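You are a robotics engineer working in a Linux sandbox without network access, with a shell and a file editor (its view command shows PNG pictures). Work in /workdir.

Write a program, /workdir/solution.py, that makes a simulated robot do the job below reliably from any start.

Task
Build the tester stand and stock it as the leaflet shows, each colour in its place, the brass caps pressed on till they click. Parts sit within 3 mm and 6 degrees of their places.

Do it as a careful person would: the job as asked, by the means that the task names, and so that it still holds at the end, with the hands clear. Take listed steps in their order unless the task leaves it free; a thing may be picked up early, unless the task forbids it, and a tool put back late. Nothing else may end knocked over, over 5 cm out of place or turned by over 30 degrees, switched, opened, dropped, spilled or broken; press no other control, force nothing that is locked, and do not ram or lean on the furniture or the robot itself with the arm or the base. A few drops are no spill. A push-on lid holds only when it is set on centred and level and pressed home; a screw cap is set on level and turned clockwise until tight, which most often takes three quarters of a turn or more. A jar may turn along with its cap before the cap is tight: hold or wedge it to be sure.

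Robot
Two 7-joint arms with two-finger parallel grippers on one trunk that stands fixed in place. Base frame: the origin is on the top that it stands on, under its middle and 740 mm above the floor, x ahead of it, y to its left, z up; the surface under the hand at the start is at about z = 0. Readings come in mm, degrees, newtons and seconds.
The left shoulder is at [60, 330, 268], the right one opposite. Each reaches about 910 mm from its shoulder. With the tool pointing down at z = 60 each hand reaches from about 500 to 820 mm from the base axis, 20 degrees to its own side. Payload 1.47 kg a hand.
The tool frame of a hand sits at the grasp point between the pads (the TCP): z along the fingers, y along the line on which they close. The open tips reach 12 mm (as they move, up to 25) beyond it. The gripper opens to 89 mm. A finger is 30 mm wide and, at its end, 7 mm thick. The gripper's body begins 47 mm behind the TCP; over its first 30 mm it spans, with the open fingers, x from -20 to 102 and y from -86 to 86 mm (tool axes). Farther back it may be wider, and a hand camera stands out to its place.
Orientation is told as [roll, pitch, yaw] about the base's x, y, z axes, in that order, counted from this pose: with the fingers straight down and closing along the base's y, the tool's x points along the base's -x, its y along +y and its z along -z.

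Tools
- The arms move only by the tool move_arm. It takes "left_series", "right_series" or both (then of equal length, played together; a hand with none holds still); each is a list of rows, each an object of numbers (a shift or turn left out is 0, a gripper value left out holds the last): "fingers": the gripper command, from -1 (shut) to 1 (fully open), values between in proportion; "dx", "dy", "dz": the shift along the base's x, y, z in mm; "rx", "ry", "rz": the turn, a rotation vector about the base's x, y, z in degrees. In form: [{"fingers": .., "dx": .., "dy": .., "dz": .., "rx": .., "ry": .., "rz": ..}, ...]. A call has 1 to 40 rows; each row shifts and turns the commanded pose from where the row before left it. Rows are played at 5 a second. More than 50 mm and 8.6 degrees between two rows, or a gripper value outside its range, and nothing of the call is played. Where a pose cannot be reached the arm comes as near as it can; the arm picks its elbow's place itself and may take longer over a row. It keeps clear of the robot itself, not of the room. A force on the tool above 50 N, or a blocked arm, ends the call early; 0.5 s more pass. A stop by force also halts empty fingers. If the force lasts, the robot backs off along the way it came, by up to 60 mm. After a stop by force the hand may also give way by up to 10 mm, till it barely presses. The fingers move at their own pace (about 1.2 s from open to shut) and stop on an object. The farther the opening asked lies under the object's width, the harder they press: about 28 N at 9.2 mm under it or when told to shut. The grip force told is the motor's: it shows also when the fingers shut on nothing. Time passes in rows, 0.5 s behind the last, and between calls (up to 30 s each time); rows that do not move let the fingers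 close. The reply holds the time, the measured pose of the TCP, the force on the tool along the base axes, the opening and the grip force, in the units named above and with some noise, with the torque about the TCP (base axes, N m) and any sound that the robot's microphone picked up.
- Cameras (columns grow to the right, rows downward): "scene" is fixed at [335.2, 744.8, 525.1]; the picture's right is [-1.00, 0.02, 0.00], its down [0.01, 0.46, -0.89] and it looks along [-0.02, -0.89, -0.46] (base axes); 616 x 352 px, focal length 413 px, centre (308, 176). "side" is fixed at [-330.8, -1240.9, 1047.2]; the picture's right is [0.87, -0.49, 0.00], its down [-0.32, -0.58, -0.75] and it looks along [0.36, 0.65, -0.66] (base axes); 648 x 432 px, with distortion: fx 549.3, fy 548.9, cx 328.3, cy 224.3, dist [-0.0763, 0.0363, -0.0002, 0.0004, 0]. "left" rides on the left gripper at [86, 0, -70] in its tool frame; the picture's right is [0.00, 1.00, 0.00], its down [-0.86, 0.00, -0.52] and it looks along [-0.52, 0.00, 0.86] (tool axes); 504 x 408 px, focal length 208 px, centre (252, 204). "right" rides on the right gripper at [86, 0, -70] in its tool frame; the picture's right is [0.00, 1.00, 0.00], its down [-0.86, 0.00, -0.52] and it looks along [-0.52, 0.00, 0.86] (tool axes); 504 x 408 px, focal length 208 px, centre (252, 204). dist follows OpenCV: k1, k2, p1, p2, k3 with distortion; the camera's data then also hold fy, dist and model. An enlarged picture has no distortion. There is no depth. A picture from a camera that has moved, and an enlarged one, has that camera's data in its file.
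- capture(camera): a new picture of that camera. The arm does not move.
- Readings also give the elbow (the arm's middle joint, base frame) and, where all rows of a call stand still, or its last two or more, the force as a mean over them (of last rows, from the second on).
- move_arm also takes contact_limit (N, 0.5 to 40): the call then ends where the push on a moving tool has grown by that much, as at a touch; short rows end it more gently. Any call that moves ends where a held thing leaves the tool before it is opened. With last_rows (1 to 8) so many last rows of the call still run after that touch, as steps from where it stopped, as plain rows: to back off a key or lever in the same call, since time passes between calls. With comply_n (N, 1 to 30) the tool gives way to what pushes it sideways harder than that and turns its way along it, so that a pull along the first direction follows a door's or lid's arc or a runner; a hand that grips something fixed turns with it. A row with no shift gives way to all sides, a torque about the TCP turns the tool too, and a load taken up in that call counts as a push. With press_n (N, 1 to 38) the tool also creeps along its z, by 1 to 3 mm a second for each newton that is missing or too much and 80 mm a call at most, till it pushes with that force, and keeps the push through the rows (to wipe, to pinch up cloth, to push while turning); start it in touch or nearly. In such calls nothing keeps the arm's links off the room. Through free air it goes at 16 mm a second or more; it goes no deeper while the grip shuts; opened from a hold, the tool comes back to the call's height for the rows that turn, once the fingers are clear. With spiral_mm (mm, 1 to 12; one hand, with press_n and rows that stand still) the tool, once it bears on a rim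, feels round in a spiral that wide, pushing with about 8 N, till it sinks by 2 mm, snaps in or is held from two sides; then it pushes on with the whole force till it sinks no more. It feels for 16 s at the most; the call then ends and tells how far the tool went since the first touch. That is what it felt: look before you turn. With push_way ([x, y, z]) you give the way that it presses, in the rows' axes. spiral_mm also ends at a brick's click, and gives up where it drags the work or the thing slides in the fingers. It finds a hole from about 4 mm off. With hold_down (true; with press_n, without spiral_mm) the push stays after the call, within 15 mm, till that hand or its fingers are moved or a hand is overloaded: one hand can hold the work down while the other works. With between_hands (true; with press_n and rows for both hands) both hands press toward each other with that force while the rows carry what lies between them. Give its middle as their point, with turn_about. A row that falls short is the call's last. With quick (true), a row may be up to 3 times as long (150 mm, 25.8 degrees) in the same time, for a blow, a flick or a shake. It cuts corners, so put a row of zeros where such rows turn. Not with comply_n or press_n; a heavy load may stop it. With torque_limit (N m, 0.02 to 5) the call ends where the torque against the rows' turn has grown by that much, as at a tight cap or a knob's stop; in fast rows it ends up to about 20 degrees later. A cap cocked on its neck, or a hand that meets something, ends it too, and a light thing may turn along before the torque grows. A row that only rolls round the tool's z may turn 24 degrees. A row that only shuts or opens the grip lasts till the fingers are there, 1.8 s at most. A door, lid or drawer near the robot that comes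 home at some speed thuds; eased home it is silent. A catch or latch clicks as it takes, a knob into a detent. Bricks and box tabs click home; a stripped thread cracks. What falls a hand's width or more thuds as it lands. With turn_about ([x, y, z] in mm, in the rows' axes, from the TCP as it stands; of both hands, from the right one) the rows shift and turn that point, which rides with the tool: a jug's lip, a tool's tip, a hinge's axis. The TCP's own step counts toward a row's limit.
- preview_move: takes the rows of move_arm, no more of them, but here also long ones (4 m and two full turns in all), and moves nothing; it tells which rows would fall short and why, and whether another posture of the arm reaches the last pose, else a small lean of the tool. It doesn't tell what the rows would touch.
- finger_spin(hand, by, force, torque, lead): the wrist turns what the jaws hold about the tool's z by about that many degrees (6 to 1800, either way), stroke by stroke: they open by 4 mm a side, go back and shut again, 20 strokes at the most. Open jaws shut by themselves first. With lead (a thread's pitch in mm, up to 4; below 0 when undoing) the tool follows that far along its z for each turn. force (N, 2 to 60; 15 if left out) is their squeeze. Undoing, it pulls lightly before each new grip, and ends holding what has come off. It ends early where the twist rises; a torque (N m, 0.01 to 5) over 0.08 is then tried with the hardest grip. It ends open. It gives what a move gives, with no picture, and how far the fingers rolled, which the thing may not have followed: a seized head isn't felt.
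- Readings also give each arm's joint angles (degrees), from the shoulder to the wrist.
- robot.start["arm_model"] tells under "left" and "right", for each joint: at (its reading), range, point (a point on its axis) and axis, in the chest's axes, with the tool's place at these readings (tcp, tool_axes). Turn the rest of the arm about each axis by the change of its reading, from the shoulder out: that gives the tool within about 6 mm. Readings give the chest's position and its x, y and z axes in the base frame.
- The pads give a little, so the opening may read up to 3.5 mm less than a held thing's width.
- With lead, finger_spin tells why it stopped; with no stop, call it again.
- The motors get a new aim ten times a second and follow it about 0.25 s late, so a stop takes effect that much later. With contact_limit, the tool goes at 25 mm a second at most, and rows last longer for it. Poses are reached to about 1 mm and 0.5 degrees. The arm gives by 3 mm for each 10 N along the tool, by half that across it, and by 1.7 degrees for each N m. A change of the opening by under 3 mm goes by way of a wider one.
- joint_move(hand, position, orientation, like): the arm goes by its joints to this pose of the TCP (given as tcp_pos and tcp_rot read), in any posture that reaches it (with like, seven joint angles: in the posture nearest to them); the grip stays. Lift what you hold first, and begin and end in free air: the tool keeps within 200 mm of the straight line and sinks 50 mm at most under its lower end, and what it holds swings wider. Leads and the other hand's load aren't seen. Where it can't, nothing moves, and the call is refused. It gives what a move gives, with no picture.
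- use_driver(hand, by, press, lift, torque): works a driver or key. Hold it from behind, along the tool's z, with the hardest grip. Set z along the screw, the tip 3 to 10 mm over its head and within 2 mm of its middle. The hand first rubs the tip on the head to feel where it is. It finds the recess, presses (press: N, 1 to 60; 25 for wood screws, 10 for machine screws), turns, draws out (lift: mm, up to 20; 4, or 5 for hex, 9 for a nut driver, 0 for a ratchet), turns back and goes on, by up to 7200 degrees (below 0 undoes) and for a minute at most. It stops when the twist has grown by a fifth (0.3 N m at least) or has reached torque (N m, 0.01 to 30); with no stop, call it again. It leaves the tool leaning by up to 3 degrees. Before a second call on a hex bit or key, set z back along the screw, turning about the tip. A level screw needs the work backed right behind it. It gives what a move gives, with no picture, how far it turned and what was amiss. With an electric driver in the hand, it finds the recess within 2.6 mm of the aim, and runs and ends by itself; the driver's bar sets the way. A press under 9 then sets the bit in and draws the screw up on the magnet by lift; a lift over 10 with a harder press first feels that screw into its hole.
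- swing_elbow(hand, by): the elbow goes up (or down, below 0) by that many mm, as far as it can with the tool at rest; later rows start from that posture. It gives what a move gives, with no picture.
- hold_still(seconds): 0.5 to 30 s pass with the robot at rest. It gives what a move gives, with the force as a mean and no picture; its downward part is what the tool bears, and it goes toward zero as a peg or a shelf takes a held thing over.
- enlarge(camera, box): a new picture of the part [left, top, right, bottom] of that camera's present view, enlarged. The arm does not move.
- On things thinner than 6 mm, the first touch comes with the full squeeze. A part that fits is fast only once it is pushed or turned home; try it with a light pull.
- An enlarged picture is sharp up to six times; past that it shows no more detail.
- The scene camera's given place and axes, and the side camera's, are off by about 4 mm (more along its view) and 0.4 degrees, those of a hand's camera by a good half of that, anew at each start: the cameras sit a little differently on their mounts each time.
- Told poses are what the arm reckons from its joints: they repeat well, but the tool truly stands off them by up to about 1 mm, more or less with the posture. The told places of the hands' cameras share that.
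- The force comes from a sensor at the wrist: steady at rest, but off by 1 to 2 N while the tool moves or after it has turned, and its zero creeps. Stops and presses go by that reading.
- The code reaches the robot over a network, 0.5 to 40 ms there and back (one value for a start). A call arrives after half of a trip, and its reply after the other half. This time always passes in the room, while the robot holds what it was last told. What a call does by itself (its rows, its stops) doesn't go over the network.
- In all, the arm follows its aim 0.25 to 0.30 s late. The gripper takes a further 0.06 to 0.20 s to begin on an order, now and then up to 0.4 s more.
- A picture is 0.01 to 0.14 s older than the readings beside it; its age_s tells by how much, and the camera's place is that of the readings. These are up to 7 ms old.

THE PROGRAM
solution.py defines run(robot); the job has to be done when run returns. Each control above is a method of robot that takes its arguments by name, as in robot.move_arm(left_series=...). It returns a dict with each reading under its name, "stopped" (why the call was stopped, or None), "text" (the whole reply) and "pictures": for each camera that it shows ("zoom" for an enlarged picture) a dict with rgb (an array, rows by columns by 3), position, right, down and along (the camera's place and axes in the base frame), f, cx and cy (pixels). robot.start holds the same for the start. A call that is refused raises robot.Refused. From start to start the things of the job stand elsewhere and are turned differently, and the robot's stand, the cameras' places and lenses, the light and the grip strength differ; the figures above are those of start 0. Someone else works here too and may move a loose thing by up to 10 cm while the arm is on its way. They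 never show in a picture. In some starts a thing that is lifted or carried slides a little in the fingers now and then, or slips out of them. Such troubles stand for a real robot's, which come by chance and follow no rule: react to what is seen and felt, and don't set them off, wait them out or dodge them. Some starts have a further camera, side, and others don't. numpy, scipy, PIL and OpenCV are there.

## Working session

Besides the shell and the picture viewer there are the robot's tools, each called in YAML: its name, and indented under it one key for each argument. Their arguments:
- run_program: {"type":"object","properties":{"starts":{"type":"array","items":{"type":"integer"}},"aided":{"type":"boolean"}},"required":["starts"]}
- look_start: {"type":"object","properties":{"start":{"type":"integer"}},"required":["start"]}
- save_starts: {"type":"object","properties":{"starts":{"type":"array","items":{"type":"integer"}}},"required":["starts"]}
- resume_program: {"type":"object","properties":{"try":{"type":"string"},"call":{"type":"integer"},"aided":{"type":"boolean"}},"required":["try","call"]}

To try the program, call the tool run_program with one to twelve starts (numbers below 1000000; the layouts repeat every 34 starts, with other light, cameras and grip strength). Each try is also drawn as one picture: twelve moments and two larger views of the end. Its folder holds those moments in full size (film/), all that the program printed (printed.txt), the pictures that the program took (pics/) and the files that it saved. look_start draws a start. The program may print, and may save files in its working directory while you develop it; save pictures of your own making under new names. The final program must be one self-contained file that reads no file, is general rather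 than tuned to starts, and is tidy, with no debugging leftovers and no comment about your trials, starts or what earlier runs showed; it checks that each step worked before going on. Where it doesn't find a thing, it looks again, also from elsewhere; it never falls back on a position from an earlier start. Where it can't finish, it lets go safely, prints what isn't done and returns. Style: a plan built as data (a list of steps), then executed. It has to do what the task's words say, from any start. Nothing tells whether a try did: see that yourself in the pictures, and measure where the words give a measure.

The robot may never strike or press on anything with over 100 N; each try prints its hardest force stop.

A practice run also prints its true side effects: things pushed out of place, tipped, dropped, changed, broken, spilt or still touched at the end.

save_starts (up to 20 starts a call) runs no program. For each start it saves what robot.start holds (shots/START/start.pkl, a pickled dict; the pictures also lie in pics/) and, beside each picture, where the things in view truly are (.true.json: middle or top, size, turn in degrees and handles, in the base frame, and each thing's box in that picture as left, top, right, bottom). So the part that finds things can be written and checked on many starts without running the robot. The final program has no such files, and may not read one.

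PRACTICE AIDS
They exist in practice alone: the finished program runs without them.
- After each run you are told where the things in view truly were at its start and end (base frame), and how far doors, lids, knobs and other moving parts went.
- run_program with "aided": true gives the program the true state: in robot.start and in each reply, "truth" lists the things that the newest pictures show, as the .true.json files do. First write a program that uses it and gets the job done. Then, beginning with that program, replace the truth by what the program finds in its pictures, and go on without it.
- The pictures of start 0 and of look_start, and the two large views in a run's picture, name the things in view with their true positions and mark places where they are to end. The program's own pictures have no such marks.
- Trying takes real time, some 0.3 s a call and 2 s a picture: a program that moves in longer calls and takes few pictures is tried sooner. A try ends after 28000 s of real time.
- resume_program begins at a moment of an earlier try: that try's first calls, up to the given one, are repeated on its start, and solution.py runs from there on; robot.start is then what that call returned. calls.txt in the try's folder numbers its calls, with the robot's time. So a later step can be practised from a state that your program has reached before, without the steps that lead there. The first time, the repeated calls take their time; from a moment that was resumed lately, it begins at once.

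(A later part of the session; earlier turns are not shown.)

run_program:
  starts: [2,13,14,15]

```text
start 2: the program ran to its end; ended at 479 s after 235 calls; force stops 0; side effects: none; picture: runs/016_start2/film.png
truly, at the start (base frame, mm): tester stand base middle [415.0, -183.0, 13.0], turned 179.0 degrees; shelf cheek middle [240.0, -395.0, 49.0], turned -90.0 degrees; forked post middle [460.0, -395.0, 120.0], turned -90.0 degrees; shelf cheek middle [325.0, -395.0, 49.0], turned -90.0 degrees; forked post middle [460.0, -340.0, 120.0], turned -90.0 degrees; bottle shelf middle [378.0, -636.0, 10.0], turned -26.0 degrees; header sign middle [345.0, -450.0, 35.0], turned 0.0 degrees; purple serum tester middle [211.0, 158.0, 57.0], turned 77.0 degrees; purple cream tester middle [118.0, 193.0, 20.0], turned -121.0 degrees; purple name plate middle [335.0, -337.0, 26.0], turned -90.0 degrees; pink serum tester middle [234.0, 262.0, 57.0], turned 72.0 degrees; pink cream tester middle [132.0, -61.0, 20.0], turned 107.0 degrees; pink name plate middle [225.0, -337.0, 26.0], turned -90.0 degrees; green serum tester middle [191.0, 90.0, 57.0], turned -29.0 degrees; green cream tester middle [429.0, 144.0, 29.0], turned 85.0 degrees; green name plate middle [390.0, -337.0, 26.0], turned -90.0 degrees
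truly, at the end (base frame, mm): tester stand base middle [415.0, -183.0, 13.0], turned 179.0 degrees; shelf cheek middle [281.0, -206.0, 50.0], turned 179.0 degrees; forked post middle [460.0, -395.0, 120.0], turned -90.0 degrees; shelf cheek middle [547.0, -211.0, 50.0], turned -1.0 degrees; forked post middle [460.0, -340.0, 120.0], turned -90.0 degrees; bottle shelf middle [410.0, -209.0, 90.0], turned -1.0 degrees; header sign middle [345.0, -450.0, 35.0], turned 0.0 degrees; purple serum tester middle [500.0, -212.0, 139.0], turned 106.0 degrees; purple cream tester middle [509.0, -152.0, 30.0], turned 3.0 degrees; purple name plate middle [335.0, -337.0, 26.0], turned -90.0 degrees; pink serum tester middle [438.0, -210.0, 135.0], turned 51.0 degrees; pink cream tester middle [149.0, -89.0, 20.0], turned 112.0 degrees; pink name plate middle [225.0, -337.0, 26.0], turned -90.0 degrees; green serum tester middle [376.0, -209.0, 130.0], turned -2.0 degrees; green cream tester middle [429.0, 144.0, 29.0], turned 85.0 degrees; green name plate middle [390.0, -337.0, 26.0], turned -90.0 degrees

start 13: the program ran to its end; ended at 842 s after 567 calls; force stops 0; side effects: none; picture: runs/016_start13/film.png
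truly, at the start (base frame, mm): tester stand base middle [280.0, -120.0, 13.0], turned -90.0 degrees; shelf cheek middle [240.0, -395.0, 49.0], turned -90.0 degrees; forked post middle [460.0, -395.0, 120.0], turned -90.0 degrees; shelf cheek middle [325.0, -395.0, 49.0], turned -90.0 degrees; forked post middle [460.0, -340.0, 120.0], turned -90.0 degrees; bottle shelf middle [222.0, -618.0, 10.0], turned 167.0 degrees; header sign middle [345.0, -450.0, 35.0], turned 0.0 degrees; purple serum tester middle [448.0, -35.0, 48.0], turned -140.0 degrees; purple cream tester middle [271.0, 315.0, 25.0], turned -169.0 degrees; purple name plate middle [335.0, -337.0, 26.0], turned -90.0 degrees; pink serum tester middle [360.0, 281.0, 57.0], turned -26.0 degrees; pink cream tester middle [381.0, 355.0, 20.0], turned -22.0 degrees; pink name plate middle [225.0, -337.0, 26.0], turned -90.0 degrees; green serum tester middle [237.0, 199.0, 57.0], turned -26.0 degrees; green cream tester middle [131.0, 125.0, 20.0], turned 148.0 degrees; green name plate middle [390.0, -337.0, 26.0], turned -90.0 degrees
truly, at the end (base frame, mm): tester stand base middle [280.0, -120.0, 13.0], turned -90.0 degrees; shelf cheek middle [299.0, -252.0, 51.0], turned -114.0 degrees; forked post middle [350.0, -118.0, 34.0], turned -179.0 degrees; shelf cheek middle [306.0, 12.0, 50.0], turned 90.0 degrees; forked post middle [350.0, -343.0, 32.0], turned -90.0 degrees; bottle shelf middle [394.0, -117.0, 10.0], turned -89.0 degrees; header sign middle [386.0, -128.0, 30.0], turned -90.0 degrees; purple serum tester middle [468.0, -25.0, 15.0], turned -90.0 degrees; purple cream tester middle [247.0, -27.0, 30.0], turned 42.0 degrees; purple name plate middle [140.0, -22.0, 2.0], turned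 90.0 degrees; pink serum tester middle [468.0, -56.0, 15.0], turned 88.0 degrees; pink cream tester middle [247.0, -89.0, 30.0], turned -155.0 degrees; pink name plate middle [208.0, -89.0, 27.0], turned 90.0 degrees; green serum tester middle [454.0, -135.0, 20.0], turned 107.0 degrees; green cream tester middle [66.0, 141.0, 20.0], turned 148.0 degrees; green name plate middle [208.0, -150.0, 34.0], turned -91.0 degrees

start 14: the program ran to its end; ended at 333 s after 203 calls; force stops 0; side effects: none; picture: runs/016_start14/film.png
truly, at the start (base frame, mm): tester stand base middle [265.0, -124.0, 13.0], turned -92.0 degrees; shelf cheek middle [240.0, -395.0, 49.0], turned -90.0 degrees; forked post middle [460.0, -395.0, 120.0], turned -90.0 degrees; shelf cheek middle [325.0, -395.0, 49.0], turned -90.0 degrees; forked post middle [460.0, -340.0, 120.0], turned -90.0 degrees; bottle shelf middle [406.0, -556.0, 17.0], turned 172.0 degrees; header sign middle [345.0, -450.0, 35.0], turned 0.0 degrees; purple serum tester middle [362.0, 354.0, 48.0], turned -124.0 degrees; purple cream tester middle [412.0, 175.0, 29.0], turned -117.0 degrees; purple name plate middle [335.0, -337.0, 26.0], turned -90.0 degrees; pink serum tester middle [353.0, 252.0, 57.0], turned -122.0 degrees; pink cream tester middle [333.0, 127.0, 29.0], turned -97.0 degrees; pink name plate middle [225.0, -337.0, 26.0], turned -90.0 degrees; green serum tester middle [119.0, 209.0, 48.0], turned -31.0 degrees; green cream tester middle [249.0, 367.0, 20.0], turned -136.0 degrees; green name plate middle [390.0, -337.0, 26.0], turned -90.0 degrees
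truly, at the end (base frame, mm): tester stand base middle [265.0, -124.0, 13.0], turned -92.0 degrees; shelf cheek middle [286.0, -255.0, 50.0], turned -92.0 degrees; forked post middle [460.0, -395.0, 120.0], turned -90.0 degrees; shelf cheek middle [299.0, 47.0, 32.0], turned 84.0 degrees; forked post middle [460.0, -340.0, 120.0], turned -90.0 degrees; bottle shelf middle [290.0, -122.0, 65.0], turned 88.0 degrees; header sign middle [345.0, -450.0, 35.0], turned 0.0 degrees; purple serum tester middle [293.0, -25.0, 96.0], turned -87.0 degrees; purple cream tester middle [412.0, 175.0, 29.0], turned -121.0 degrees; purple name plate middle [335.0, -337.0, 26.0], turned -90.0 degrees; pink serum tester middle [293.0, -80.0, 107.0], turned 23.0 degrees; pink cream tester middle [333.0, 127.0, 29.0], turned -97.0 degrees; pink name plate middle [225.0, -337.0, 26.0], turned -90.0 degrees; green serum tester middle [119.0, 209.0, 48.0], turned -31.0 degrees; green cream tester middle [249.0, 367.0, 20.0], turned -136.0 degrees; green name plate middle [390.0, -337.0, 26.0], turned -90.0 degrees

start 15: the program ran to its end; ended at 237 s after 103 calls; force stops 0; side effects: none; picture: runs/016_start15/film.png
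truly, at the start (base frame, mm): tester stand base middle [280.0, -20.0, 13.0], turned -90.0 degrees; shelf cheek middle [240.0, -295.0, 49.0], turned -90.0 degrees; forked post middle [460.0, -295.0, 120.0], turned -90.0 degrees; shelf cheek middle [325.0, -295.0, 49.0], turned -90.0 degrees; forked post middle [460.0, -240.0, 120.0], turned -90.0 degrees; bottle shelf middle [420.0, -447.0, 19.0], turned -160.0 degrees; header sign middle [345.0, -350.0, 35.0], turned 0.0 degrees; purple serum tester middle [117.0, 95.0, 48.0], turned 15.0 degrees; purple cream tester middle [327.0, 355.0, 29.0], turned -110.0 degrees; purple name plate middle [335.0, -237.0, 26.0], turned -90.0 degrees; pink serum tester middle [410.0, 247.0, 57.0], turned 117.0 degrees; pink cream tester middle [146.0, 274.0, 20.0], turned -89.0 degrees; pink name plate middle [225.0, -237.0, 26.0], turned -90.0 degrees; green serum tester middle [425.0, -31.0, 48.0], turned 133.0 degrees; green cream tester middle [318.0, 226.0, 29.0], turned -124.0 degrees; green name plate middle [390.0, -237.0, 26.0], turned -90.0 degrees
truly, at the end (base frame, mm): tester stand base middle [280.0, -20.0, 13.0], turned -90.0 degrees; shelf cheek middle [308.0, -117.0, 32.0], turned -148.0 degrees; forked post middle [460.0, -295.0, 120.0], turned -90.0 degrees; shelf cheek middle [306.0, 112.0, 50.0], turned 90.0 degrees; forked post middle [460.0, -240.0, 120.0], turned -90.0 degrees; bottle shelf middle [250.0, -8.0, 36.0], turned -87.0 degrees; header sign middle [345.0, -350.0, 35.0], turned 0.0 degrees; purple serum tester middle [117.0, 95.0, 48.0], turned 15.0 degrees; purple cream tester middle [327.0, 355.0, 29.0], turned -110.0 degrees; purple name plate middle [335.0, -237.0, 26.0], turned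 -90.0 degrees; pink serum tester middle [410.0, 247.0, 57.0], turned 117.0 degrees; pink cream tester middle [146.0, 274.0, 20.0], turned -89.0 degrees; pink name plate middle [225.0, -237.0, 26.0], turned -90.0 degrees; green serum tester middle [425.0, -31.0, 48.0], turned 133.0 degrees; green cream tester middle [318.0, 226.0, 29.0], turned -124.0 degrees; green name plate middle [390.0, -237.0, 26.0], turned -90.0 degrees
```

```bash
cd /workdir && for s in 2 13 14 15; do echo == $s; grep -E '##|TEXT|REFUSED' runs/016_start$s/log.txt | cut -c1-330 | head -70; done
```

```text
== 2
  58  134 ## cheek at -132 mm EXP offset [-0.3  2.3 21.2  0.  -0.  -0. ]
  59  142    TEXT the right tool went since the first touch: [-4.2, -1.1, -16.1]
  59  142 ## EXP {'spiral_mm': 4, 'press_n': 12} 8.8s [ 0.7 -0.1 -0.1  1.3  0.1 -0. ] [-0.5 -0.1  1.1] ["right joints allow a turn about the tool's z of: [200.0, -230.0]", 'the right tool went since the first touch: [-4.2, -1.1, -16.1]', 'stopped in row 1 (right hand): it sank and bears again, or is held from two sides; the comm
  61  142 ## EXP seen [ 0.7 -0.1 -0.   1.3  0.  -0.1]
  65  145 ##    seen at [-132.2   26.3    9.7]
  82  172 ## cheek at +132 mm EXP offset [-1.2  0.2 20.9 -0.1  0.2 -0. ]
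  83  190    TEXT the left tool went since the first touch: [-0.2, 0.2, -1.2]
  83  190 ## EXP {'spiral_mm': 4, 'press_n': 12} 18.5s [-0.4 -0.7 -1.4 -1.3 -0.5 -0.4] [-10.8  -2.7   9.3] ["left joints allow a turn about the tool's z of: [80.0, -320.0]", 'the left tool went since the first touch: [-0.2, 0.2, -1.2]']
  85  190 ## EXP seen [-0.3  0.7 -0.1 -1.6 -0.5 -0.2]
  89  194 ##    seen at [131.9  26.8  11.4]
 106  219 ## shelf at +0 mm EXP offset [-2.5 -0.5 25.7 -0.1  0.2 -0.1]
 107  227    TEXT the right tool went since the first touch: [-5.5, -1.6, -6.7]
 107  227 ## EXP {'spiral_mm': 4, 'press_n': 12} 7.9s [ 1.6  1.7 10.9  0.1  2.5  1.5] [-0.8  0.   0.7] ["right joints allow a turn about the tool's z of: [160.0, -200.0]", 'the right tool went since the first touch: [-5.5, -1.6, -6.7]', 'stopped in row 1 (right hand): it sank and bears again, or is held from two sides; the comma
 108  244    TEXT the right tool went since the first touch: [-6.5, -1.7, -0.8]
 108  244 ## EXP {'spiral_mm': 4, 'press_n': 12} 25.1s [ 7.2  3.3 10.1 -0.3  3.2  0.6] [2.8 0.4 5.5] ["right joints allow a turn about the tool's z of: [160.0, -200.0]", 'the right tool went since the first touch: [-6.5, -1.7, -0.8]']
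 110  244 ## EXP seen [ 7.1  3.3  9.9 -0.3  4.   0.7]
 114  248 ##    seen at [ 3.6 26.8 80. ]
 129  272 ## purple serum bottle at -93 mm EXP offset [-0.4  0.7 19.8 -0.3  0.   0. ]
 130  290    TEXT the right tool went since the first touch: [-0.6, -0.9, 0.0]
 130  290 ## EXP {'spiral_mm': 4, 'press_n': 12} 18.3s [ 0.1  1.2 -1.1  0.1  0.3 -0. ] [ 0.6 -0.7  7.2] ["right joints allow a turn about the tool's z of: [30.0, -350.0]", 'the right tool went since the first touch: [-0.6, -0.9, 0.0]']
 132  290 ## EXP seen [ 0.2  1.3 -1.1  0.1  0.2  0. ]
 136  294 ##    seen at [-88.6  27.9  91.2]
 151  316 ## pink serum bottle at -31 mm EXP offset [-1.5  1.6 20.4  0.1  0.1 -0. ]
 152  335    TEXT the right tool went since the first touch: [-0.4, -0.5, 0.0]
 152  335 ## EXP {'spiral_mm': 4, 'press_n': 12} 18.5s [-1.   1.3 -1.  -0.   0.7  0. ] [-0.4 -0.3  8.5] ["right joints allow a turn about the tool's z of: [100.0, -260.0]", 'the right tool went since the first touch: [-0.4, -0.5, 0.0]']
 154  335 ## EXP seen [-0.5  0.7 -1.  -1.  -0.2 -0. ]
 158  338 ##    seen at [-27.   27.6  86.5]
 173  360 ## green serum bottle at +31 mm EXP offset [-1.   1.7 19.5 -0.1  0.3  0. ]
 174  379    TEXT the right tool went since the first touch: [-0.7, 0.3, -0.1]
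 174  379 ## EXP {'spiral_mm': 4, 'press_n': 12} 18.3s [-0.1  0.5 -0.7 -0.1  0.4 -0. ] [-1.2 -1.2  7.3] ["right joints allow a turn about the tool's z of: [160.0, -270.0]", 'the right tool went since the first touch: [-0.7, 0.3, -0.1]']
 176  379 ## EXP seen [ 0.2  0.4 -1.  -0.2  0.2 -0. ]
 180  383 ##    seen at [35.  27.2 82.5]
 194  402 ## yellow serum bottle at +93 mm EXP offset [-3.4 -0.8 19.6  0.2  0.  -0. ]
 195  410    TEXT the right tool went since the first touch: [-3.8, -1.3, -15.0]
 195  410 ## EXP {'spiral_mm': 4, 'press_n': 12} 7.7s [ 0.7 -0.4 -0.7 -0.3 -0.4 -0. ] [0.1 0.5 1.6] ["right joints allow a turn about the tool's z of: [350.0, -100.0]", 'the right tool went since the first touch: [-3.8, -1.3, -15.0]', 'stopped in row 1 (right hand): it sank and bears again, or is held from two sides; the command
 197  410 ## EXP seen [ 1.2 -1.  -1.  -0.4 -0.4 -0. ]
 201  413 ##    seen at [97.1 26.8 78.1]
 217  440 ## purple cream jar at -93 mm EXP offset [ 2.  -1.  20.6 -0.4 -0.1  0. ]
 218  459    TEXT the left tool went since the first touch: [0.0, 0.6, -0.1]
 218  459 ## EXP {'spiral_mm': 4, 'press_n': 12} 18.6s [-0.3 -0.9 -0.1  0.2  0.2  0. ] [ 0.7 -2.9  5.5] ["left joints allow a turn about the tool's z of: [340.0, -90.0]", 'the left tool went since the first touch: [0.0, 0.6, -0.1]']
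 220  459 ## EXP seen [-0.2  2.1 -0.7  0.4  0.1  0. ]
 224  463 ##    seen at [-93.  -32.3   9.9]
 235  479 ## pink cream jar at -31 mm the pink cream jar is not seen in the fingers
== 13
  59  132 ## cheek at -132 mm EXP offset [ 0.4 -0.9 20.8  0.1  0.1 -0.1]
  60  135 ## EXP {'press_n': 12, 'comply_n': 1.5} 2.6s [ 0.5 -0.2 -0.1  0.6 -0.3 -0.1] [ 0.6 -0.3  9.7] ["right joints allow a turn about the tool's z of: [210.0, -140.0]"]
  62  135 ## EXP seen [ 0.5 -0.1 -0.1  0.7 -0.3 -0.1]
  66  139 ##    seen at [-131.7   26.1   10. ]
  86  168 ## cheek at +132 mm EXP offset [-1.9  1.1 20.4  0.1 -0.  -0.1]
  87  171 ## EXP {'press_n': 12, 'comply_n': 1.5} 2.6s [-1.4 -0.8 15.  -0.6  1.4 -0. ] [ 0.8  2.4 12.1] ["left joints allow a turn about the tool's z of: [180.0, -240.0]"]
  88  173 ## EXP {'press_n': 12, 'comply_n': 1.5} 5.2s [-1.6 -0.9 15.  -0.8  1.4  0.1] [ 0.5  0.8 11.4] ["left joints allow a turn about the tool's z of: [180.0, -240.0]"]
  89  176 ## EXP {'press_n': 12, 'comply_n': 1.5} 7.7s [-1.7 -0.9 15.  -0.8  1.4  0.1] [ 0.6  0.4 11.6] ["left joints allow a turn about the tool's z of: [180.0, -240.0]"]
  90  178 ## EXP {'press_n': 12, 'comply_n': 1.5} 10.3s [-1.8 -0.9 15.  -0.8  1.4  0.1] [ 0.5  0.5 11.5] ["left joints allow a turn about the tool's z of: [180.0, -240.0]"]
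  92  178 ## EXP seen [-1.9 -0.4 14.7 -0.4  1.6  0.1]
  96  182 ##    seen at [132.  26.  10.]
 113  207 ## shelf at +0 mm EXP offset [-1.   1.4 24.4 -0.2 -0.  -0.2]
 114  210 ## EXP {'press_n': 12, 'comply_n': 1.5} 2.6s [-3.3  3.  18.6 -0.   0.7  0.2] [-0.9 -1.1 10.8] ["right joints allow a turn about the tool's z of: [270.0, -130.0]"]
 115  212 ## EXP {'press_n': 12, 'comply_n': 1.5} 5.2s [-3.1  2.9 18.5 -0.   0.7  0.2] [-0.1 -0.9 10.6] ["right joints allow a turn about the tool's z of: [270.0, -130.0]"]
 116  215 ## EXP {'press_n': 12, 'comply_n': 1.5} 7.7s [-3.1  2.9 18.5 -0.   0.7  0.2] [ 0.1 -1.1 10.4] ["right joints allow a turn about the tool's z of: [270.0, -130.0]"]
 117  218 ## EXP {'press_n': 12, 'comply_n': 1.5} 10.3s [-3.1  2.9 18.5 -0.   0.7  0.2] [ 0.1 -1.  10.4] ["right joints allow a turn about the tool's z of: [270.0, -130.0]"]
 119  218 ## EXP seen [-3.1  2.9 18.5  0.   0.8  0.1]
 123  221 ##    seen at [-2.4 29.2 89. ]
 140  240 ## purple serum bottle at -93 mm EXP offset [-3.2  1.9 18.6  0.2 -0.   0. ]
 141  243 ## EXP {'press_n': 12, 'comply_n': 1.5} 2.6s [-3.7  4.  13.1  0.8  0.6 -0. ] [ 0.6 -1.5 10.1] ["right joints allow a turn about the tool's z of: [90.0, -260.0]"]
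 142  246 ## EXP {'press_n': 12, 'comply_n': 1.5} 5.2s [-2.9  2.  -1.   0.1 -0.  -0. ] [-2.5 -1.6 12.3] ["right joints allow a turn about the tool's z of: [90.0, -260.0]"]
 144  246 ## EXP seen [-3.   1.8 -1.2 -0.  -0.   0. ]
 148  249 ##    seen at [-97.1  29.9  93.9]
 165  275 ## pink serum bottle at -31 mm EXP offset [-0.5 -2.1 20.4 -0.  -0.1 -0. ]
 166  278 ## EXP {'press_n': 12, 'comply_n': 1.5} 2.5s [ 2.6 -0.  -3.9  0.3  0.1  0. ] [ 0.7  0.1 10.4] ["left joints allow a turn about the tool's z of: [90.0, -270.0]"]
 168  278 ## EXP seen [ 2.6  0.  -3.9  0.3  0.1  0. ]
 172  281 ##    seen at [-34.   31.   90.8]
 197  312 ## green serum bottle at +31 mm EXP offset [-3.4 -5.  18.5  0.4  0.2  0. ]
 198  315 ## EXP {'press_n': 12, 'comply_n': 1.5} 2.6s [-3.8  2.6 15.   0.6  1.1 -0. ] [ 1.1 -0.6 10.7] ["right joints allow a turn about the tool's z of: [210.0, -140.0]"]
 199  317 ## EXP {'press_n': 12, 'comply_n': 1.5} 5.2s [-4.   3.5 14.9  0.6  1.1 -0. ] [ 1.5 -0.8 11. ] ["right joints allow a turn about the tool's z of: [210.0, -140.0]"]
 200  320 ## EXP {'press_n': 12, 'comply_n': 1.5} 7.7s [-3.5  4.4 15.1  0.7  1.1 -0. ] [ 2.  -1.2 13.2] ["right joints allow a turn about the tool's z of: [210.0, -140.0]"]
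 201  322 ## EXP {'press_n': 12, 'comply_n': 1.5} 10.3s [-3.7  5.5 15.   0.5  1.1 -0. ] [ 1.2 -1.  12.6] ["right joints allow a turn about the tool's z of: [210.0, -140.0]"]
 203  322 ## EXP seen [-3.6  5.4 15.   0.5  1.1  0. ]
 207  326 ##    seen at [29.  32.1 87.9]
 225  348 ## yellow serum bottle at +93 mm EXP offset [-0.5 -6.8 17.9 -0.  -0.2  0. ]
 226  351 ## EXP {'press_n': 12, 'comply_n': 1.5} 2.6s [  2.1   7.6 -29.7  -0.   -0.2   0. ] [ 0.   0.  -0.5] ["right joints allow a turn about the tool's z of: [220.0, -220.0]"]
 228  351 ## EXP seen [  2.2   7.6 -29.8   0.   -0.2   0. ]
 232  354 ##    seen at [90.9 33.  84.9]
 248  382 ## purple cream jar at -93 mm EXP offset [-0.9 -1.7 20.9 -0.   0.2 -0. ]
 249  384 ## EXP {'press_n': 12, 'comply_n': 1.5} 2.5s [ 0.2 -0.6  0.3  0.3 -0.   0. ] [-0.5  0.9 10.8] ["left joints allow a turn about the tool's z of: [90.0, -260.0]"]
 251  384 ## EXP seen [ 0.2 -0.1  0.2  0.1  0.  -0. ]
 255  388 ##    seen at [-93.  -32.4  10. ]
 271  414 ## pink cream jar at -31 mm EXP offset [ 0.3 -1.  21.   0.  -0.1  0. ]
 272  416 ## EXP {'press_n': 12, 'comply_n': 1.5} 2.5s [ 0.4  0.2 -0.3  0.1 -0.1 -0. ] [ 0.7  1.6 10.3] ["left joints allow a turn about the tool's z of: [140.0, -240.0]"]
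 274  416 ## EXP seen [ 0.2  0.5 -0.5  0.3 -0.1 -0. ]
 278  421 ##    seen at [-31.  -32.5  10.1]
 287  439 ## green cream jar at +31 mm the jaws missed the green cream jar
 308  476 ## yellow cream jar at +93 mm EXP offset [ 0.9 -1.9 20.6 -0.2 -0.   0. ]
 309  479 ## EXP {'press_n': 12, 'comply_n': 1.5} 2.6s [ 0.4 -0.7 -0.2  0.2 -0.2 -0. ] [0.9 1.3 9.3] ["left joints allow a turn about the tool's z of: [70.0, -300.0]"]
 311  479 ## EXP seen [ 0.4 -0.2 -0.3  0.2 -0.1  0. ]
 315  483 ##    seen at [ 93.4 -32.5   9.8]
 339  517 ## purple name plate at -93 mm EXP offset [ 0.5  1.7 20.  -0.  -0.1  0.4]
 340  519 ## EXP {'press_n': 12, 'comply_n': 1.5} 2.5s [-1.4  2.4 15.8  0.2  0.2  0.4] [ 0.  -0.5 12.4] ["right joints allow a turn about the tool's z of: [330.0, -70.0]"]
 341  522 ## EXP {'press_n': 12, 'comply_n': 1.5} 5.1s [-1.4  2.5 15.8  0.2  0.2  0.4] [-0.3 -0.3 12.2] ["right joints allow a turn about the tool's z of: [290.0, -70.0]"]
 342  524 ## EXP {'press_n': 12, 'comply_n': 1.5} 7.6s [-1.5  2.5 15.8  0.2  0.2  0.4] [-0.2 -0.5 12.1] ["right joints allow a turn about the tool's z of: [330.0, -70.0]"]
 343  527 ## EXP {'press_n': 12, 'comply_n': 1.5} 10.2s [-1.4  2.6 15.8  0.2  0.2  0.4] [-0.2 -0.3 12.6] ["right joints allow a turn about the tool's z of: [330.0, -70.0]"]
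 345  527 ## EXP seen [-1.3  2.7 15.8  0.2  0.2  0.4]
 349  531 ##    seen at [-93. -72.  10.]
 365  555 ## pink name plate at -31 mm EXP offset [ 1.1 -1.9 21.   0.   0.1 -0.2]
 366  558 ## EXP {'press_n': 12, 'comply_n': 1.5} 2.6s [-0.6 -0.6  0.2  0.8  0.1  0.1] [-1.5 -0.8 12.3] ["right joints allow a turn about the tool's z of: [210.0, -100.0]"]
 368  558 ## EXP seen [-0.6 -0.5  0.3  0.8  0.2  0. ]
 372  561 ##    seen at [-31.3 -72.   10. ]
 395  593 ## green name plate at +31 mm EXP offset [-0.7  0.6 19.4 -0.   0.1 -0.1]
 396  596 ## EXP {'press_n': 12, 'comply_n': 1.5} 2.6s [-0.9  0.8 12.5 -0.3  0.8  0.1] [ 0.1 -0.8 11. ] ["right joints allow a turn about the tool's z of: [60.0, -360.0]"]
 397  598 ## EXP {'press_n': 12, 'comply_n': 1.5} 5.1s [-0.5  0.7 12.4 -0.3  0.8  0.1] [ 0.3 -1.  11. ] ["right joints allow a turn about the tool's z of: [60.0, -360.0]"]
 398  601 ## EXP {'press_n': 12, 'comply_n': 1.5} 7.7s [-0.1  0.7 12.5 -0.3  0.9  0.1] [ 0.3 -0.9 11.1] ["right joints allow a turn about the tool's z of: [60.0, -360.0]"]
 399  604 ## EXP {'press_n': 12, 'comply_n': 1.5} 10.3s [ 0.3  0.7 12.3 -0.3  0.9  0.1] [-0.3 -1.9 13.5] ["right joints allow a turn about the tool's z of: [60.0, -360.0]"]
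 401  604 ## EXP seen [ 0.2  0.5 12.3 -0.4  0.9 -0. ]
 405  607 ##    seen at [ 31.4 -72.   10. ]
 420  634 ## yellow name plate at +93 mm EXP offset [ 0.4  2.  21.2 -0.   0.1  0. ]
== 14
  59  133 ## cheek at -132 mm EXP offset [-0.  -2.  20.8 -0.2 -0.1  0.3]
  60  136 ## EXP {'press_n': 12, 'comply_n': 1.5} 2.5s [ 0.4  0.4 15.  -0.2  0.  -0. ] [-0.6 -0.3 10.8] ["right joints allow a turn about the tool's z of: [20.0, -360.0]"]
  61  138 ## EXP {'press_n': 12, 'comply_n': 1.5} 5.1s [ 0.4  0.4 15.  -0.5  0.   0.1] [ 0.   0.6 11.9] ["right joints allow a turn about the tool's z of: [20.0, -360.0]"]
  62  141 ## EXP {'press_n': 12, 'comply_n': 1.5} 7.7s [ 0.4  0.4 14.9 -0.5  0.   0.1] [ 0.   0.7 11.9] ["right joints allow a turn about the tool's z of: [20.0, -360.0]"]
  63  143 ## EXP {'press_n': 12, 'comply_n': 1.5} 10.2s [ 0.5  0.3 14.9 -0.5  0.   0.1] [-0.1  0.6 11.9] ["right joints allow a turn about the tool's z of: [20.0, -360.0]"]
  65  143 ## EXP seen [ 0.3 -1.5 15.2 -3.9  0.2  0. ]
  69  147 ##    seen at [-132.   26.   10.]
  86  174 ## cheek at +132 mm EXP offset [-0.1  0.6 20.5 -0.2  0.3 -0.2]
  87  177 ## EXP {'press_n': 12, 'comply_n': 1.5} 2.6s [ 0.4 -0.1 -0.4 -0.3 -0.  -0.2] [-1.   2.5 10.7] ["left joints allow a turn about the tool's z of: [180.0, -240.0]"]
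  89  177 ## EXP seen [ 0.3 -0.2 -0.3 -0.3  0.  -0.2]
  93  180 ##    seen at [131.8  26.4  10. ]
 110  208 ## shelf at +0 mm EXP offset [ 1.3 -0.7 24.6 -0.   0.1  0.1]
 111  210 ## EXP {'press_n': 12, 'comply_n': 1.5} 2.6s [  0.6  -0.3 -10.9   0.1  -1.1  -0.1] [-0.6  3.3  2.9] ["right joints allow a turn about the tool's z of: [90.0, -350.0]"]
 113  210 ## EXP seen [  1.3  -0.3 -10.7   0.   -5.   -0.2]
 117  214 ##    seen at [-1.8 26.1 55.5]
 133  240 ## purple serum bottle at -93 mm EXP offset [ 2.   1.7 20.1  0.2  0.1  0. ]
 134  242 ## EXP {'press_n': 12, 'comply_n': 1.5} 2.6s [-0.1  2.2 -1.1  0.1 -0.1 -0. ] [ 0.1 -0.7 10.1] ["left joints allow a turn about the tool's z of: [130.0, -220.0]"]
 136  242 ## EXP seen [ 0.1  2.2 -1.1  0.  -0.2 -0. ]
 140  246 ##    seen at [-94.5  28.   49.4]
 155  267 ## pink serum bottle at -31 mm EXP offset [ 2.8 -0.2 19.6  0.3  0.2 -0. ]
 156  270 ## EXP {'press_n': 12, 'comply_n': 1.5} 2.6s [ 3.2  0.3 13.4  0.2 -0.9  0. ] [ 0.2  2.5 11.5] ["left joints allow a turn about the tool's z of: [330.0, -60.0]"]
 157  272 ## EXP {'press_n': 12, 'comply_n': 1.5} 5.2s [ 0.5  1.2 12.   0.2 -0.9 -0. ] [ 0.5  2.9 11.2] ["left joints allow a turn about the tool's z of: [330.0, -60.0]"]
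 158  275 ## EXP {'press_n': 12, 'comply_n': 1.5} 7.7s [-2.6  2.3 10.4  0.2 -0.8  0. ] [ 1.1  3.2 10.8] ["left joints allow a turn about the tool's z of: [330.0, -60.0]"]
 159  277 ## EXP {'press_n': 12, 'comply_n': 1.5} 10.3s [-6.1 -0.5  2.  -0.1 -0.  -0. ] [-0.6  0.   9.7] ["left joints allow a turn about the tool's z of: [330.0, -60.0]"]
 161  277 ## EXP seen [  2.   -4.4   3.5  -5.4 -10.8  -0. ]
 165  281 ##    seen at [-32.   23.1  59.1]
 168  284 ## green serum bottle at +31 mm the green serum bottle is not where it was
 185  308 ## yellow serum bottle at +93 mm EXP offset [-0.5  0.8 19.8  0.3  0.1 -0. ]
 186  310 ## EXP {'press_n': 12, 'comply_n': 1.5} 2.5s [-0.9  0.7 -0.4 -0.2 -0.4 -0. ] [-1.7  0.7 11. ] ["left joints allow a turn about the tool's z of: [120.0, -290.0]"]
 188  310 ## EXP seen [-1.   0.8 -0.5 -0.2 -0.4 -0. ]
 192  314 ##    seen at [89.2 26.4 71.1]
 203  333 ## purple cream jar at -93 mm the purple cream jar is not seen in the fingers
== 15
  59  127 ## cheek at -132 mm EXP offset [-1.   0.3 20.3  0.2  0.   0. ]
  60  145    TEXT the left tool went since the first touch: [0.0, 2.1, -2.8]
  60  145 ## EXP {'spiral_mm': 4, 'press_n': 12} 18.6s [-0.6  1.4 -3.1 -0.5 -0.2  0.1] [ 0.2  0.5 10. ] ["left joints allow a turn about the tool's z of: [130.0, -230.0]", 'the left tool went since the first touch: [0.0, 2.1, -2.8]', 'head pan, tilt: [1.9, 63.5]']
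  62  145 ## EXP seen [-0.5 -1.8  0.2 -4.1 -0.2 -0.1]
  66  149 ##    seen at [-132.3   25.6   10.1]
  82  174 ## cheek at +132 mm EXP offset [ 0.9 -2.  20.6  0.  -0.   0.1]
  83  192    TEXT the right tool went since the first touch: [-2.3, 2.0, -3.7]
  83  192 ## EXP {'spiral_mm': 4, 'press_n': 12} 17.6s [-0.6 -1.7 11.8 -2.  -1.  -1. ] [0.7 0.5 6.8] ["right joints allow a turn about the tool's z of: [10.0, -330.0]", 'the right tool went since the first touch: [-2.3, 2.0, -3.7]', 'head pan, tilt: [1.9, 63.5]']
  84  209    TEXT the right tool went since the first touch: [-1.9, 7.3, -4.4]
  84  209 ## EXP {'spiral_mm': 4, 'press_n': 12} 34.3s [-1.7  5.9  7.5 -1.8 -0.5  3.2] [1.3 2.4 8.1] ["right joints allow a turn about the tool's z of: [20.0, -330.0]", 'the right tool went since the first touch: [-1.9, 7.3, -4.4]', 'head pan, tilt: [1.9, 63.5]']
  86  209 ## EXP seen [ -1.3  -6.6  15.9 -17.3  -0.5   3.7]
  90  212 ##    seen at [142.1  17.2   7.5]
 102  236 ## shelf at +0 mm the right arm was stopped: stopped (right hand): the held thing left the tool; the commanded pose is now the measured one
```

View /workdir/runs/016_start14/film.png

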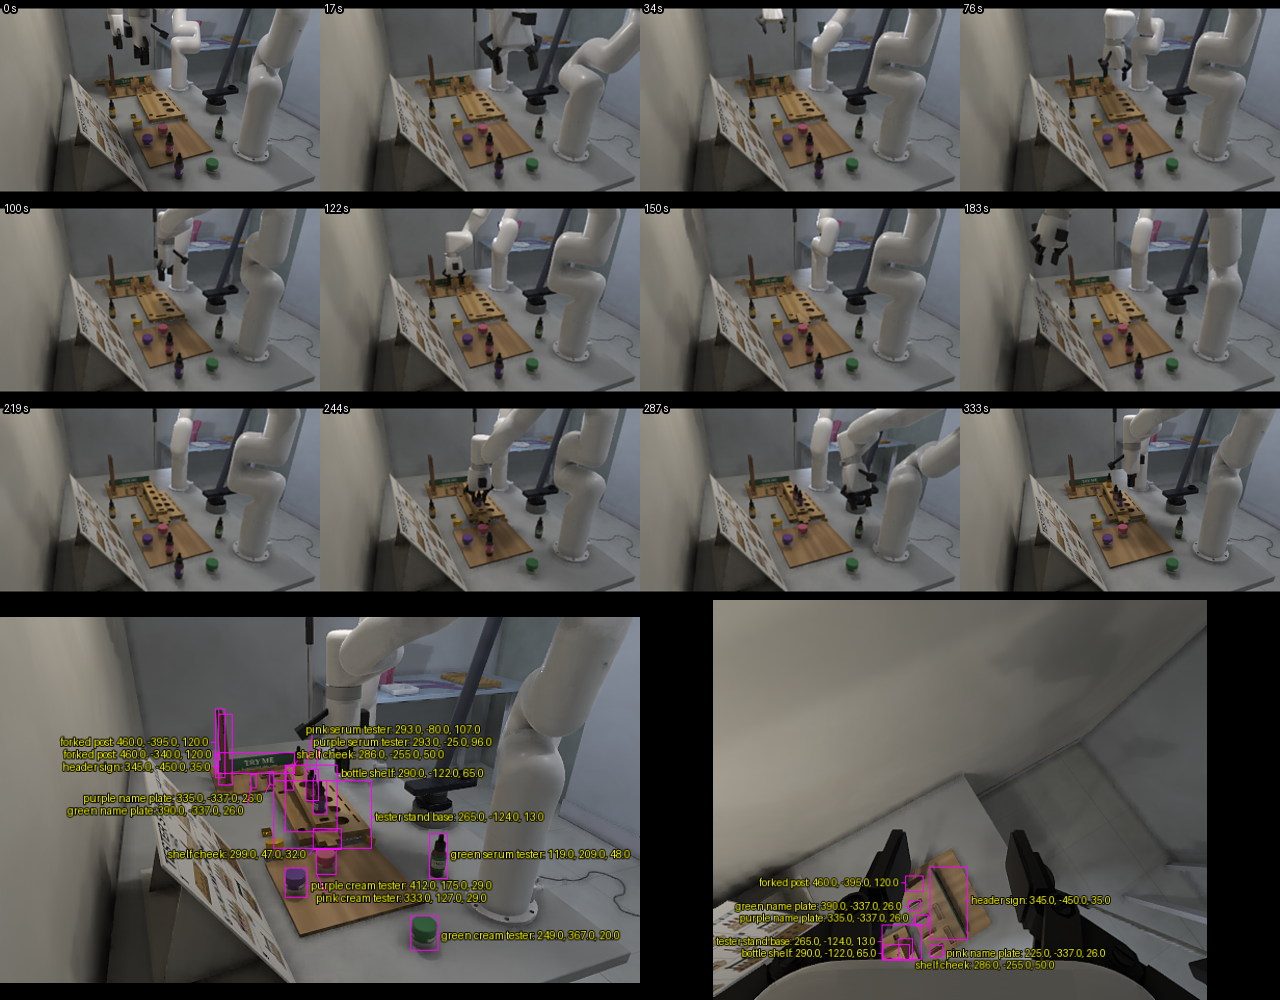

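```bash
cd /workdir && sed -n '/^  7[0-9] /,/^ 118 /p' runs/016_start14/log.txt | cut -c1-220 | head -90; cat dev/replay.py; cat mont.py
```

```text
  70  150   swing r [-4, -11, 3, 85, 1, 76, 50] [ 554. -328.  554.] dq 3
  71  152   swing r [-29, -10, -1, 65, 0, 80, 0] [ 462. -563.  705.] dq 1
  72  154   swing l [21, 6, 12, 44, -6, 75, 17] [538.  66. 748.] dq 3
  73  156   swing l [59, 52, 27, 63, -21, 55, -6] [ 240. -385.  145.] dq 1
  74  156   fit cheek [74] 46/81 n103 LOOSE [ 0.   1.1 -0.  -0.3  0.1 -0.1] 
  74  156   fit cheek [74] 46/80 n103 STANDING [ 0.   0.1  0.  -0.   0.  -0. ] 
  75  160   play l 2 [  0.1   1.2 -57.9  -0.    0.   -0.1] w65.9 F [-0.1  0.3  0.1] err [ 0.3 -0.   0.  -0.2 -0.1  0.2] moved [  0.5   0.1 -57.9] 
  76  160   fit cheek [74, 76] 50/90 n208 LOOSE [ 0.3  0.  -0.1 -0.1 -0.   0. ] 
  76  160   fit cheek [74, 76] 50/90 n208 STANDING [-0.  0. -0. -0. -0. -0.] 
  77  162   play l 8 [  0.3   0.  -22.    0.   -0.    0. ] w65.9 F [0.4 0.1 0.1] err [-0.4 -0.2 -0.2 -0.2 -0.1  0.2] moved [ -0.4  -0.1 -22.2] 
  78  164   play l 1 [0. 0. 0. 0. 0. 0.] w50.0 F [-0.1  0.1  0.5] err [-0.5 -0.2  0.2 -0.2 -0.1  0.2] moved [-0.1  0.   0.4] 
  79  167   play l 8 [  0.   0. 120.   0.   0.   0.] w50.0 F [ 0.   0.2 -0.4] err [-0.4 -0.3 -0.1  0.2  0.1 -0.2] moved [  0.1  -0.1 119.7] 
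  80  168   swing l [67, 21, 0, 101, 10, 45, -32] [ 286. -247.  186.] dq 2
  82  168   fit cheek [81, 82] 70/92 n212 GRIPPED [-0.1 -0.3 -0.2 -0.2  0.1  0.1] 
  82  168   fit cheek [81, 82] 70/92 n212 SLIPPED [-0.2 -0.3 -0.1 -0.3  0.2  0.2] 
  82  168   fit base [81, 82] 89/89 n313 FLAT [ 0.3  0.3  0.2 -0.1  0.   0. ] 
  83  173   play l 4 [ -0.    0.2 -99.1   0.   -0.1   0.2] w50.0 F [ 0.2  0.  -0.3] err [-0.1 -0.4  0.2 -0.1  0.3 -0.3] moved [ -0.2  -0.8 -99.2] 
  85  173   fit cheek [84, 85] 76/92 n211 GRIPPED [ 0.  0.  0. -0.  0. -0.] 
  85  173   fit cheek [84, 85] 76/92 n212 SLIPPED [-0.   0.   0.  -0.1  0.1 -0. ] 
  85  173   fit base [84, 85] 78/82 n135 FLAT [-0.   0.1  0.4 -0.   0.  -0.1] 
  86  174   play l 1 [-0.3  1.8  0.   0.   0.   0. ] w50.0 F [ 0.2 -0.2 -0.2] err [ 0.3 -0.9 -0.4 -0.1  0.2 -0.2] moved [ 0.1  1.2 -0.6] 
  86  174 ## cheek at +132 mm EXP offset [-0.1  0.6 20.5 -0.2  0.3 -0.2]
  87  177   play l 10 [0. 0. 0. 0. 0. 0.] w50.0 F [-1.   2.5 10.7] err [0. 0. 0. 0. 0. 0.] moved [  0.2  -0.6 -20.9] 
  87  177 ## EXP {'press_n': 12, 'comply_n': 1.5} 2.6s [ 0.4 -0.1 -0.4 -0.3 -0.  -0.2] [-1.   2.5 10.7] ["left joints allow a turn about the tool's z of: [180.0, -240.0]"]
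  89  177   fit cheek [88, 89] 71/90 n166 GRIPPED [ 0.1  0.  -0.  -0.1 -0.  -0.1] 
  89  177   fit cheek [88, 89] 71/90 n168 SLIPPED [ 0.3  0.  -0.2 -0.1 -0.1 -0.1] 
  89  177 ## EXP seen [ 0.3 -0.2 -0.3 -0.3  0.  -0.2]
  90  178   play l 1 [0. 0. 0. 0. 0. 0.] w58.0 F [0. 0. 0.] err [ 0.1  0.3 -0.2  0.   0.   0. ] moved [ 0.1  0.3 -0.2] 
  91  180   play l 6 [ 0.  0. 90.  0.  0.  0.] w58.0 F [-0.1 -0.2  0. ] err [0. 0. 0. 0. 0. 0.] moved [-0.8  1.6 82.4] 
  93  180   fit base [92, 93] 75/88 n203 FLAT [-0.1 -0.2  0.3 -0.   0.   0.1] 
  93  180   fit cheek [92, 93] 37/89 n201 LOOSE [ 0.4  0.3 -0.4 -0.   0.1 -0.6] 
  93  180   fit cheek [92, 93] 36/88 n201 SEATED [ 0.4  0.2 -0.   0.   0.  -0.6] 
  93  180 ##    seen at [131.8  26.4  10. ]
  93  180 CHOOSE shelf ('right', '0.6', 'w50', 'tilt 0')
  94  183   swing l [38, 11, -7, 94, -7, 58, -22] [584.  26. 325.] dq 0
  95  186   swing l [-29, -10, -1, 65, 0, 80, 0] [464. 562. 704.] dq 1
  96  188   swing r [-30, -1, -7, 130, 9, 57, -34] [ 406. -558.  154.] dq 38
  97  188   fit shelf [97] 87/93 n284 LOOSE [ 0.  -0.3 -0.2 -0.3 -0.4 -0.1] 
  97  188   fit shelf [97] 68/93 n283 STANDING [-0.1 -1.2 -0.3  0.   0.2 -0.1] 
  98  192   play r 4 [ -0.1  -0.2 -98.2  -0.3  -0.4  -0.1] w65.9 F [-0.1 -0.1  0.1] err [-0.4 -0.2 -0.4 -0.1 -0.   0.2] moved [ -0.2  -0.4 -98.6] 
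  99  192   fit shelf [97, 99] 87/96 n474 LOOSE [-0.1  0.2 -0.   0.5 -0.1  0. ] 
  99  192   fit shelf [97, 99] 61/96 n473 STANDING [-0.1 -1.  -0.5  0.1  0.3 -0.1] 
 100  195   play r 8 [ -0.1   0.1 -22.    0.5  -0.1   0. ] w65.9 F [0.  0.  0.1] err [ 0.6  0.3 -0.6 -0.1 -0.1  0.2] moved [  0.9   0.6 -22.2] 
 101  197   play r 1 [0. 0. 0. 0. 0. 0.] w50.0 F [0.1 0.  1. ] err [ 0.7  0.  -0.3 -0.2 -0.2  0.2] moved [ 0.1 -0.3  0.3] 
 102  199   play r 8 [  0.   0. 130.   0.   0.   0.] w50.0 F [-0.3  0.4 -1.9] err [-0.4  0.  -1.  -0.2 -0.1  0.2] moved [ -1.1   0.  129.3] 
 103  202   swing r [-4, -14, -2, 78, -3, 88, 47] [ 495. -395.  600.] dq 2
 104  204   swing r [43, -26, -1, 155, -1, 52, 135] [ 291. -125.  155.] dq 3
 106  204   fit shelf [105, 106] 83/94 n274 GRIPPED [-0.9 -0.2  5.3 -0.   0.1 -0. ] 
 106  204   fit shelf [105, 106] 85/94 n281 SLIPPED [-1.2 -0.2  5.7 -0.   0.1 -0. ] 
 106  204   fit base [105, 106] 88/79 n313 FLAT [-0.2 -0.3  0.2 -0.   0.  -0.1] 
 106  204   fit cheek [105, 106] 0/0 n0 LOOSE [-0.  0.  0.  0.  0.  0.] BAD
 106  204   fit cheek [105, 106] 0/0 n0 SEATED [-0.  0.  0.  0.  0.  0.] BAD
 106  204   fit cheek [105, 106] 0/0 n0 LOOSE [ 0.  0. -0.  0.  0.  0.] BAD
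 106  204   fit cheek [105, 106] 0/0 n0 SEATED [ 0.  0. -0.  0.  0.  0.] BAD
 107  206   play r 1 [ -0.4  -1.3 -29.7   0.1  -0.   -0.1] w50.0 F [ 0.  -0.1 -1.3] err [-0.3 -0.1 -0.3  0.2  0.   0.1] moved [ -0.5  -1.1 -30.1] 
 109  206   fit shelf [108, 109] 83/94 n280 GRIPPED [-0.2 -0.   0.3 -0.   0.  -0. ] 
 109  206   fit shelf [108, 109] 83/94 n280 SLIPPED [-0.2 -0.   0.3 -0.   0.  -0. ] 
 109  206   fit base [108, 109] 87/83 n391 FLAT [ 0.1  0.1  0.5 -0.1  0.   0. ] 
 109  206   fit cheek [108, 109] 25/0 n4 LOOSE [-13.   -1.4   0.3   0.2  -1.6  -0.5] BAD
 109  206   fit cheek [108, 109] 0/0 n0 SEATED [ 0.  0. -0.  0.  0.  0.] BAD
 109  206   fit cheek [108, 109] 0/0 n0 LOOSE [ 0. -0. -0.  0.  0.  0.] BAD
 109  206   fit cheek [108, 109] 0/0 n0 SEATED [ 0. -0. -0.  0.  0.  0.] BAD
 110  208   play r 1 [-0.6 -1.7  0.   0.   0.   0. ] w50.0 F [ 0.   0.2 -1. ] err [-0.1  0.3  0.2  0.2  0.   0.1] moved [-0.4 -1.3  0.5] 
 110  208 ## shelf at +0 mm EXP offset [ 1.3 -0.7 24.6 -0.   0.1  0.1]
 111  210   play r 10 [0. 0. 0. 0. 0. 0.] w50.0 F [-0.6  3.3  2.9] err [0. 0. 0. 0. 0. 0.] moved [  0.4   1.4 -35.4] 
 111  210 ## EXP {'press_n': 12, 'comply_n': 1.5} 2.6s [  0.6  -0.3 -10.9   0.1  -1.1  -0.1] [-0.6  3.3  2.9] ["right joints allow a turn about the tool's z of: [90.0, -350.0]"]
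 113  210   fit shelf [112, 113] 76/94 n283 GRIPPED [-0.6 -0.  -0.1 -0.   3.4  0.1] 
 113  210   fit shelf [112, 113] 84/94 n283 SLIPPED [-0.6 -0.  -0.3 -0.1  4.   0.1] 
 113  210 ## EXP seen [  1.3  -0.3 -10.7   0.   -5.   -0.2]
 114  212   play r 1 [0. 0. 0. 0. 0. 0.] w58.4 F [-0.3  0.3  0.2] err [ 0.   0.4 -0.2 -0.   0.   0.1] moved [ 0.   0.4 -0.2] 
 115  214   play r 5 [ 0.  0. 60.  0.  0.  0.] w58.4 F [-0.4  0.   0.4] err [-0.4 -0.6 -1.2  0.4  0.2  0.1] moved [-0.4 -1.  59. ] 
 117  214   fit base [116, 117] 86/89 n555 FLAT [-0.1  0.2  0.6 -0.   0.   0. ] 
 117  214   fit shelf [116, 117] 83/96 n438 LOOSE [  0.    2.9 -14.6  -6.7   0.3  -0.1] 
 117  214   fit shelf [116, 117] 24/96 n507 SEATED [-1.7  1.5 -1.5  0.1  0.   0.6] BAD
 117  214 ##    seen at [-1.8 26.1 55.5]
 117  214 CHOOSE purple serum bottle ('left', '0.7', 'w30', 'tilt 0')
 118  217   swing r [4, -20, -5, 83, -2, 77, 56] [ 499. -350.  645.] dq 0
from vis import *
import lib
np.set_printoptions(suppress=True,precision=1,linewidth=200)
K={k.name:k for k in (LEAFLET,BASE,RACK,BOARD,CHEEK,POST,SIGN,PLATE,SHELF,BOTTLE,JAR,CAP)}
class Run:
    def __init__(s,d):
        s.d=glob.glob(f'/workdir/runs/{d}*')[0] if not d.startswith('/') else d
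        s.L={l['n']:l for l in pickle.load(open(s.d+'/looks.pkl','rb'))}
        s.P=dict(zip(sorted(s.L),sorted((p for p in glob.glob(s.d+'/pics/*.png') if '/000_' not in p),key=lambda p:int(p.split('/')[-1].split('_')[0]))))
    def finder(s,n):
        l=s.L[n]; f=Finder.__new__(Finder); f.random=np.random.default_rng(0); f.keep_out=[]; f.arms={h:Arm(h) for h in HANDS}; f.things=[]
        for k,c,T,h in l['things']:
            t=Thing(K[k],c); t.pose=T; f.things.append(t)
        return f
    def view(s,n,f):
        l=s.L[n]; a=f.arms[l['hand']]; a.tool,a.mount,a.cast,a.width,a.joints=l['tool'],l['mount'],l['cast'],l['width'],l['joints'][l['hand']]
        a.load=f.things[l['load']] if l['load'] is not None else None
        rgb=cv2.imread(s.P[n])[:,:,::-1]
        balls=np.vstack([a.limbs(),l['other']])
        bl=placed(a.tool,hand_solids(a.width))+MAST+[block([1.8*r]*3,at) for *at,r in balls]
        return View(dict(f=l['f'],cx=l['centre'][0]+.5,cy=l['centre'][1]+.5,rgb=rgb),a,bl)
    def after(s,n):
        ks=sorted(s.L); i=ks.index(n)
        while i+1<len(ks) and ks[i+1]==ks[i]+1: i+=1
        return ks[min(i+1,len(ks)-1)]
def paint(f,v,scale=1,gain=1.4,only=None):
    im=cv2.resize(np.clip(v.rgb[:,:,::-1]*gain,0,255).astype(np.uint8),None,fx=scale,fy=scale,interpolation=cv2.INTER_CUBIC)
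    for th in only or f.things:
        if th.pose is None: continue
        m=f.sights(th,[v])[0].matches(th.kind,th.pose,2)
        if m is None: continue
        for u,w in ((v.pixels(apply(inverse(v.camera()),m.points))+0.5)*scale-0.5).round().astype(int):
            if u>=0 and w>=0: im[w:w+2,u:u+2]=(0,255,0) if th is v.arm.load else (0,0,255)
    return im
if __name__=='__main__':
    ims=[]
    for a in sys.argv[1:]:
        if '_' in a: R=Run(a); continue
        n=int(a); f=R.finder(R.after(n)); l=R.L[n]; l2=R.L[R.after(n)]
        if l['load'] is not None:
            f.things[l['load']].pose=l['tool']@inverse(l2['tool'])@f.things[l['load']].pose if l2['load']==l['load'] else l['things'][l['load']][2]
        im=paint(f,R.view(n,f)); cv2.putText(im,str(n),(3,13),0,.45,(0,255,255),1); ims.append(im)
    mont(ims,min(len(ims),3 if len(ims) in(3,5,6,9) else 4))
import cv2, numpy as np, sys, glob
def mont(fs, cols=3, out='/workdir/m.png', rot=False, gain=1.0, scale=1.0, label=True):
    ims=[cv2.imread(f) if isinstance(f,str) else f for f in fs]
    if rot: ims=[np.ascontiguousarray(i[::-1,::-1]) for i in ims]
    if gain!=1: ims=[np.clip(i*gain,0,255).astype(np.uint8) for i in ims]
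    if scale!=1: ims=[cv2.resize(i,None,fx=scale,fy=scale,interpolation=cv2.INTER_AREA if scale<1 else cv2.INTER_CUBIC) for i in ims]
    if label:
        for i,f in zip(ims,fs):
            if isinstance(f,str): cv2.putText(i,f.split('/')[-1][:-4],(3,13),0,0.45,(0,255,255),1)
    H=max(i.shape[0] for i in ims);W=max(i.shape[1] for i in ims)
    ims=[cv2.copyMakeBorder(i,0,H-i.shape[0],0,W-i.shape[1],0) for i in ims]
    while len(ims)%cols: ims.append(np.zeros_like(ims[0]))
    cv2.imwrite(out,np.vstack([np.hstack(ims[i:i+cols]) for i in range(0,len(ims),cols)]))
if __name__=='__main__':
    import argparse
    a=argparse.ArgumentParser(); a.add_argument('f',nargs='+'); a.add_argument('-c',type=int,default=3); a.add_argument('-r',action='store_true'); a.add_argument('-g',type=float,default=1); a.add_argument('-s',type=float,default=1); a.add_argument('-o',default='/workdir/m.png')
    a=a.parse_args(); mont(a.f,a.c,a.o,a.r,a.g,a.s)
```

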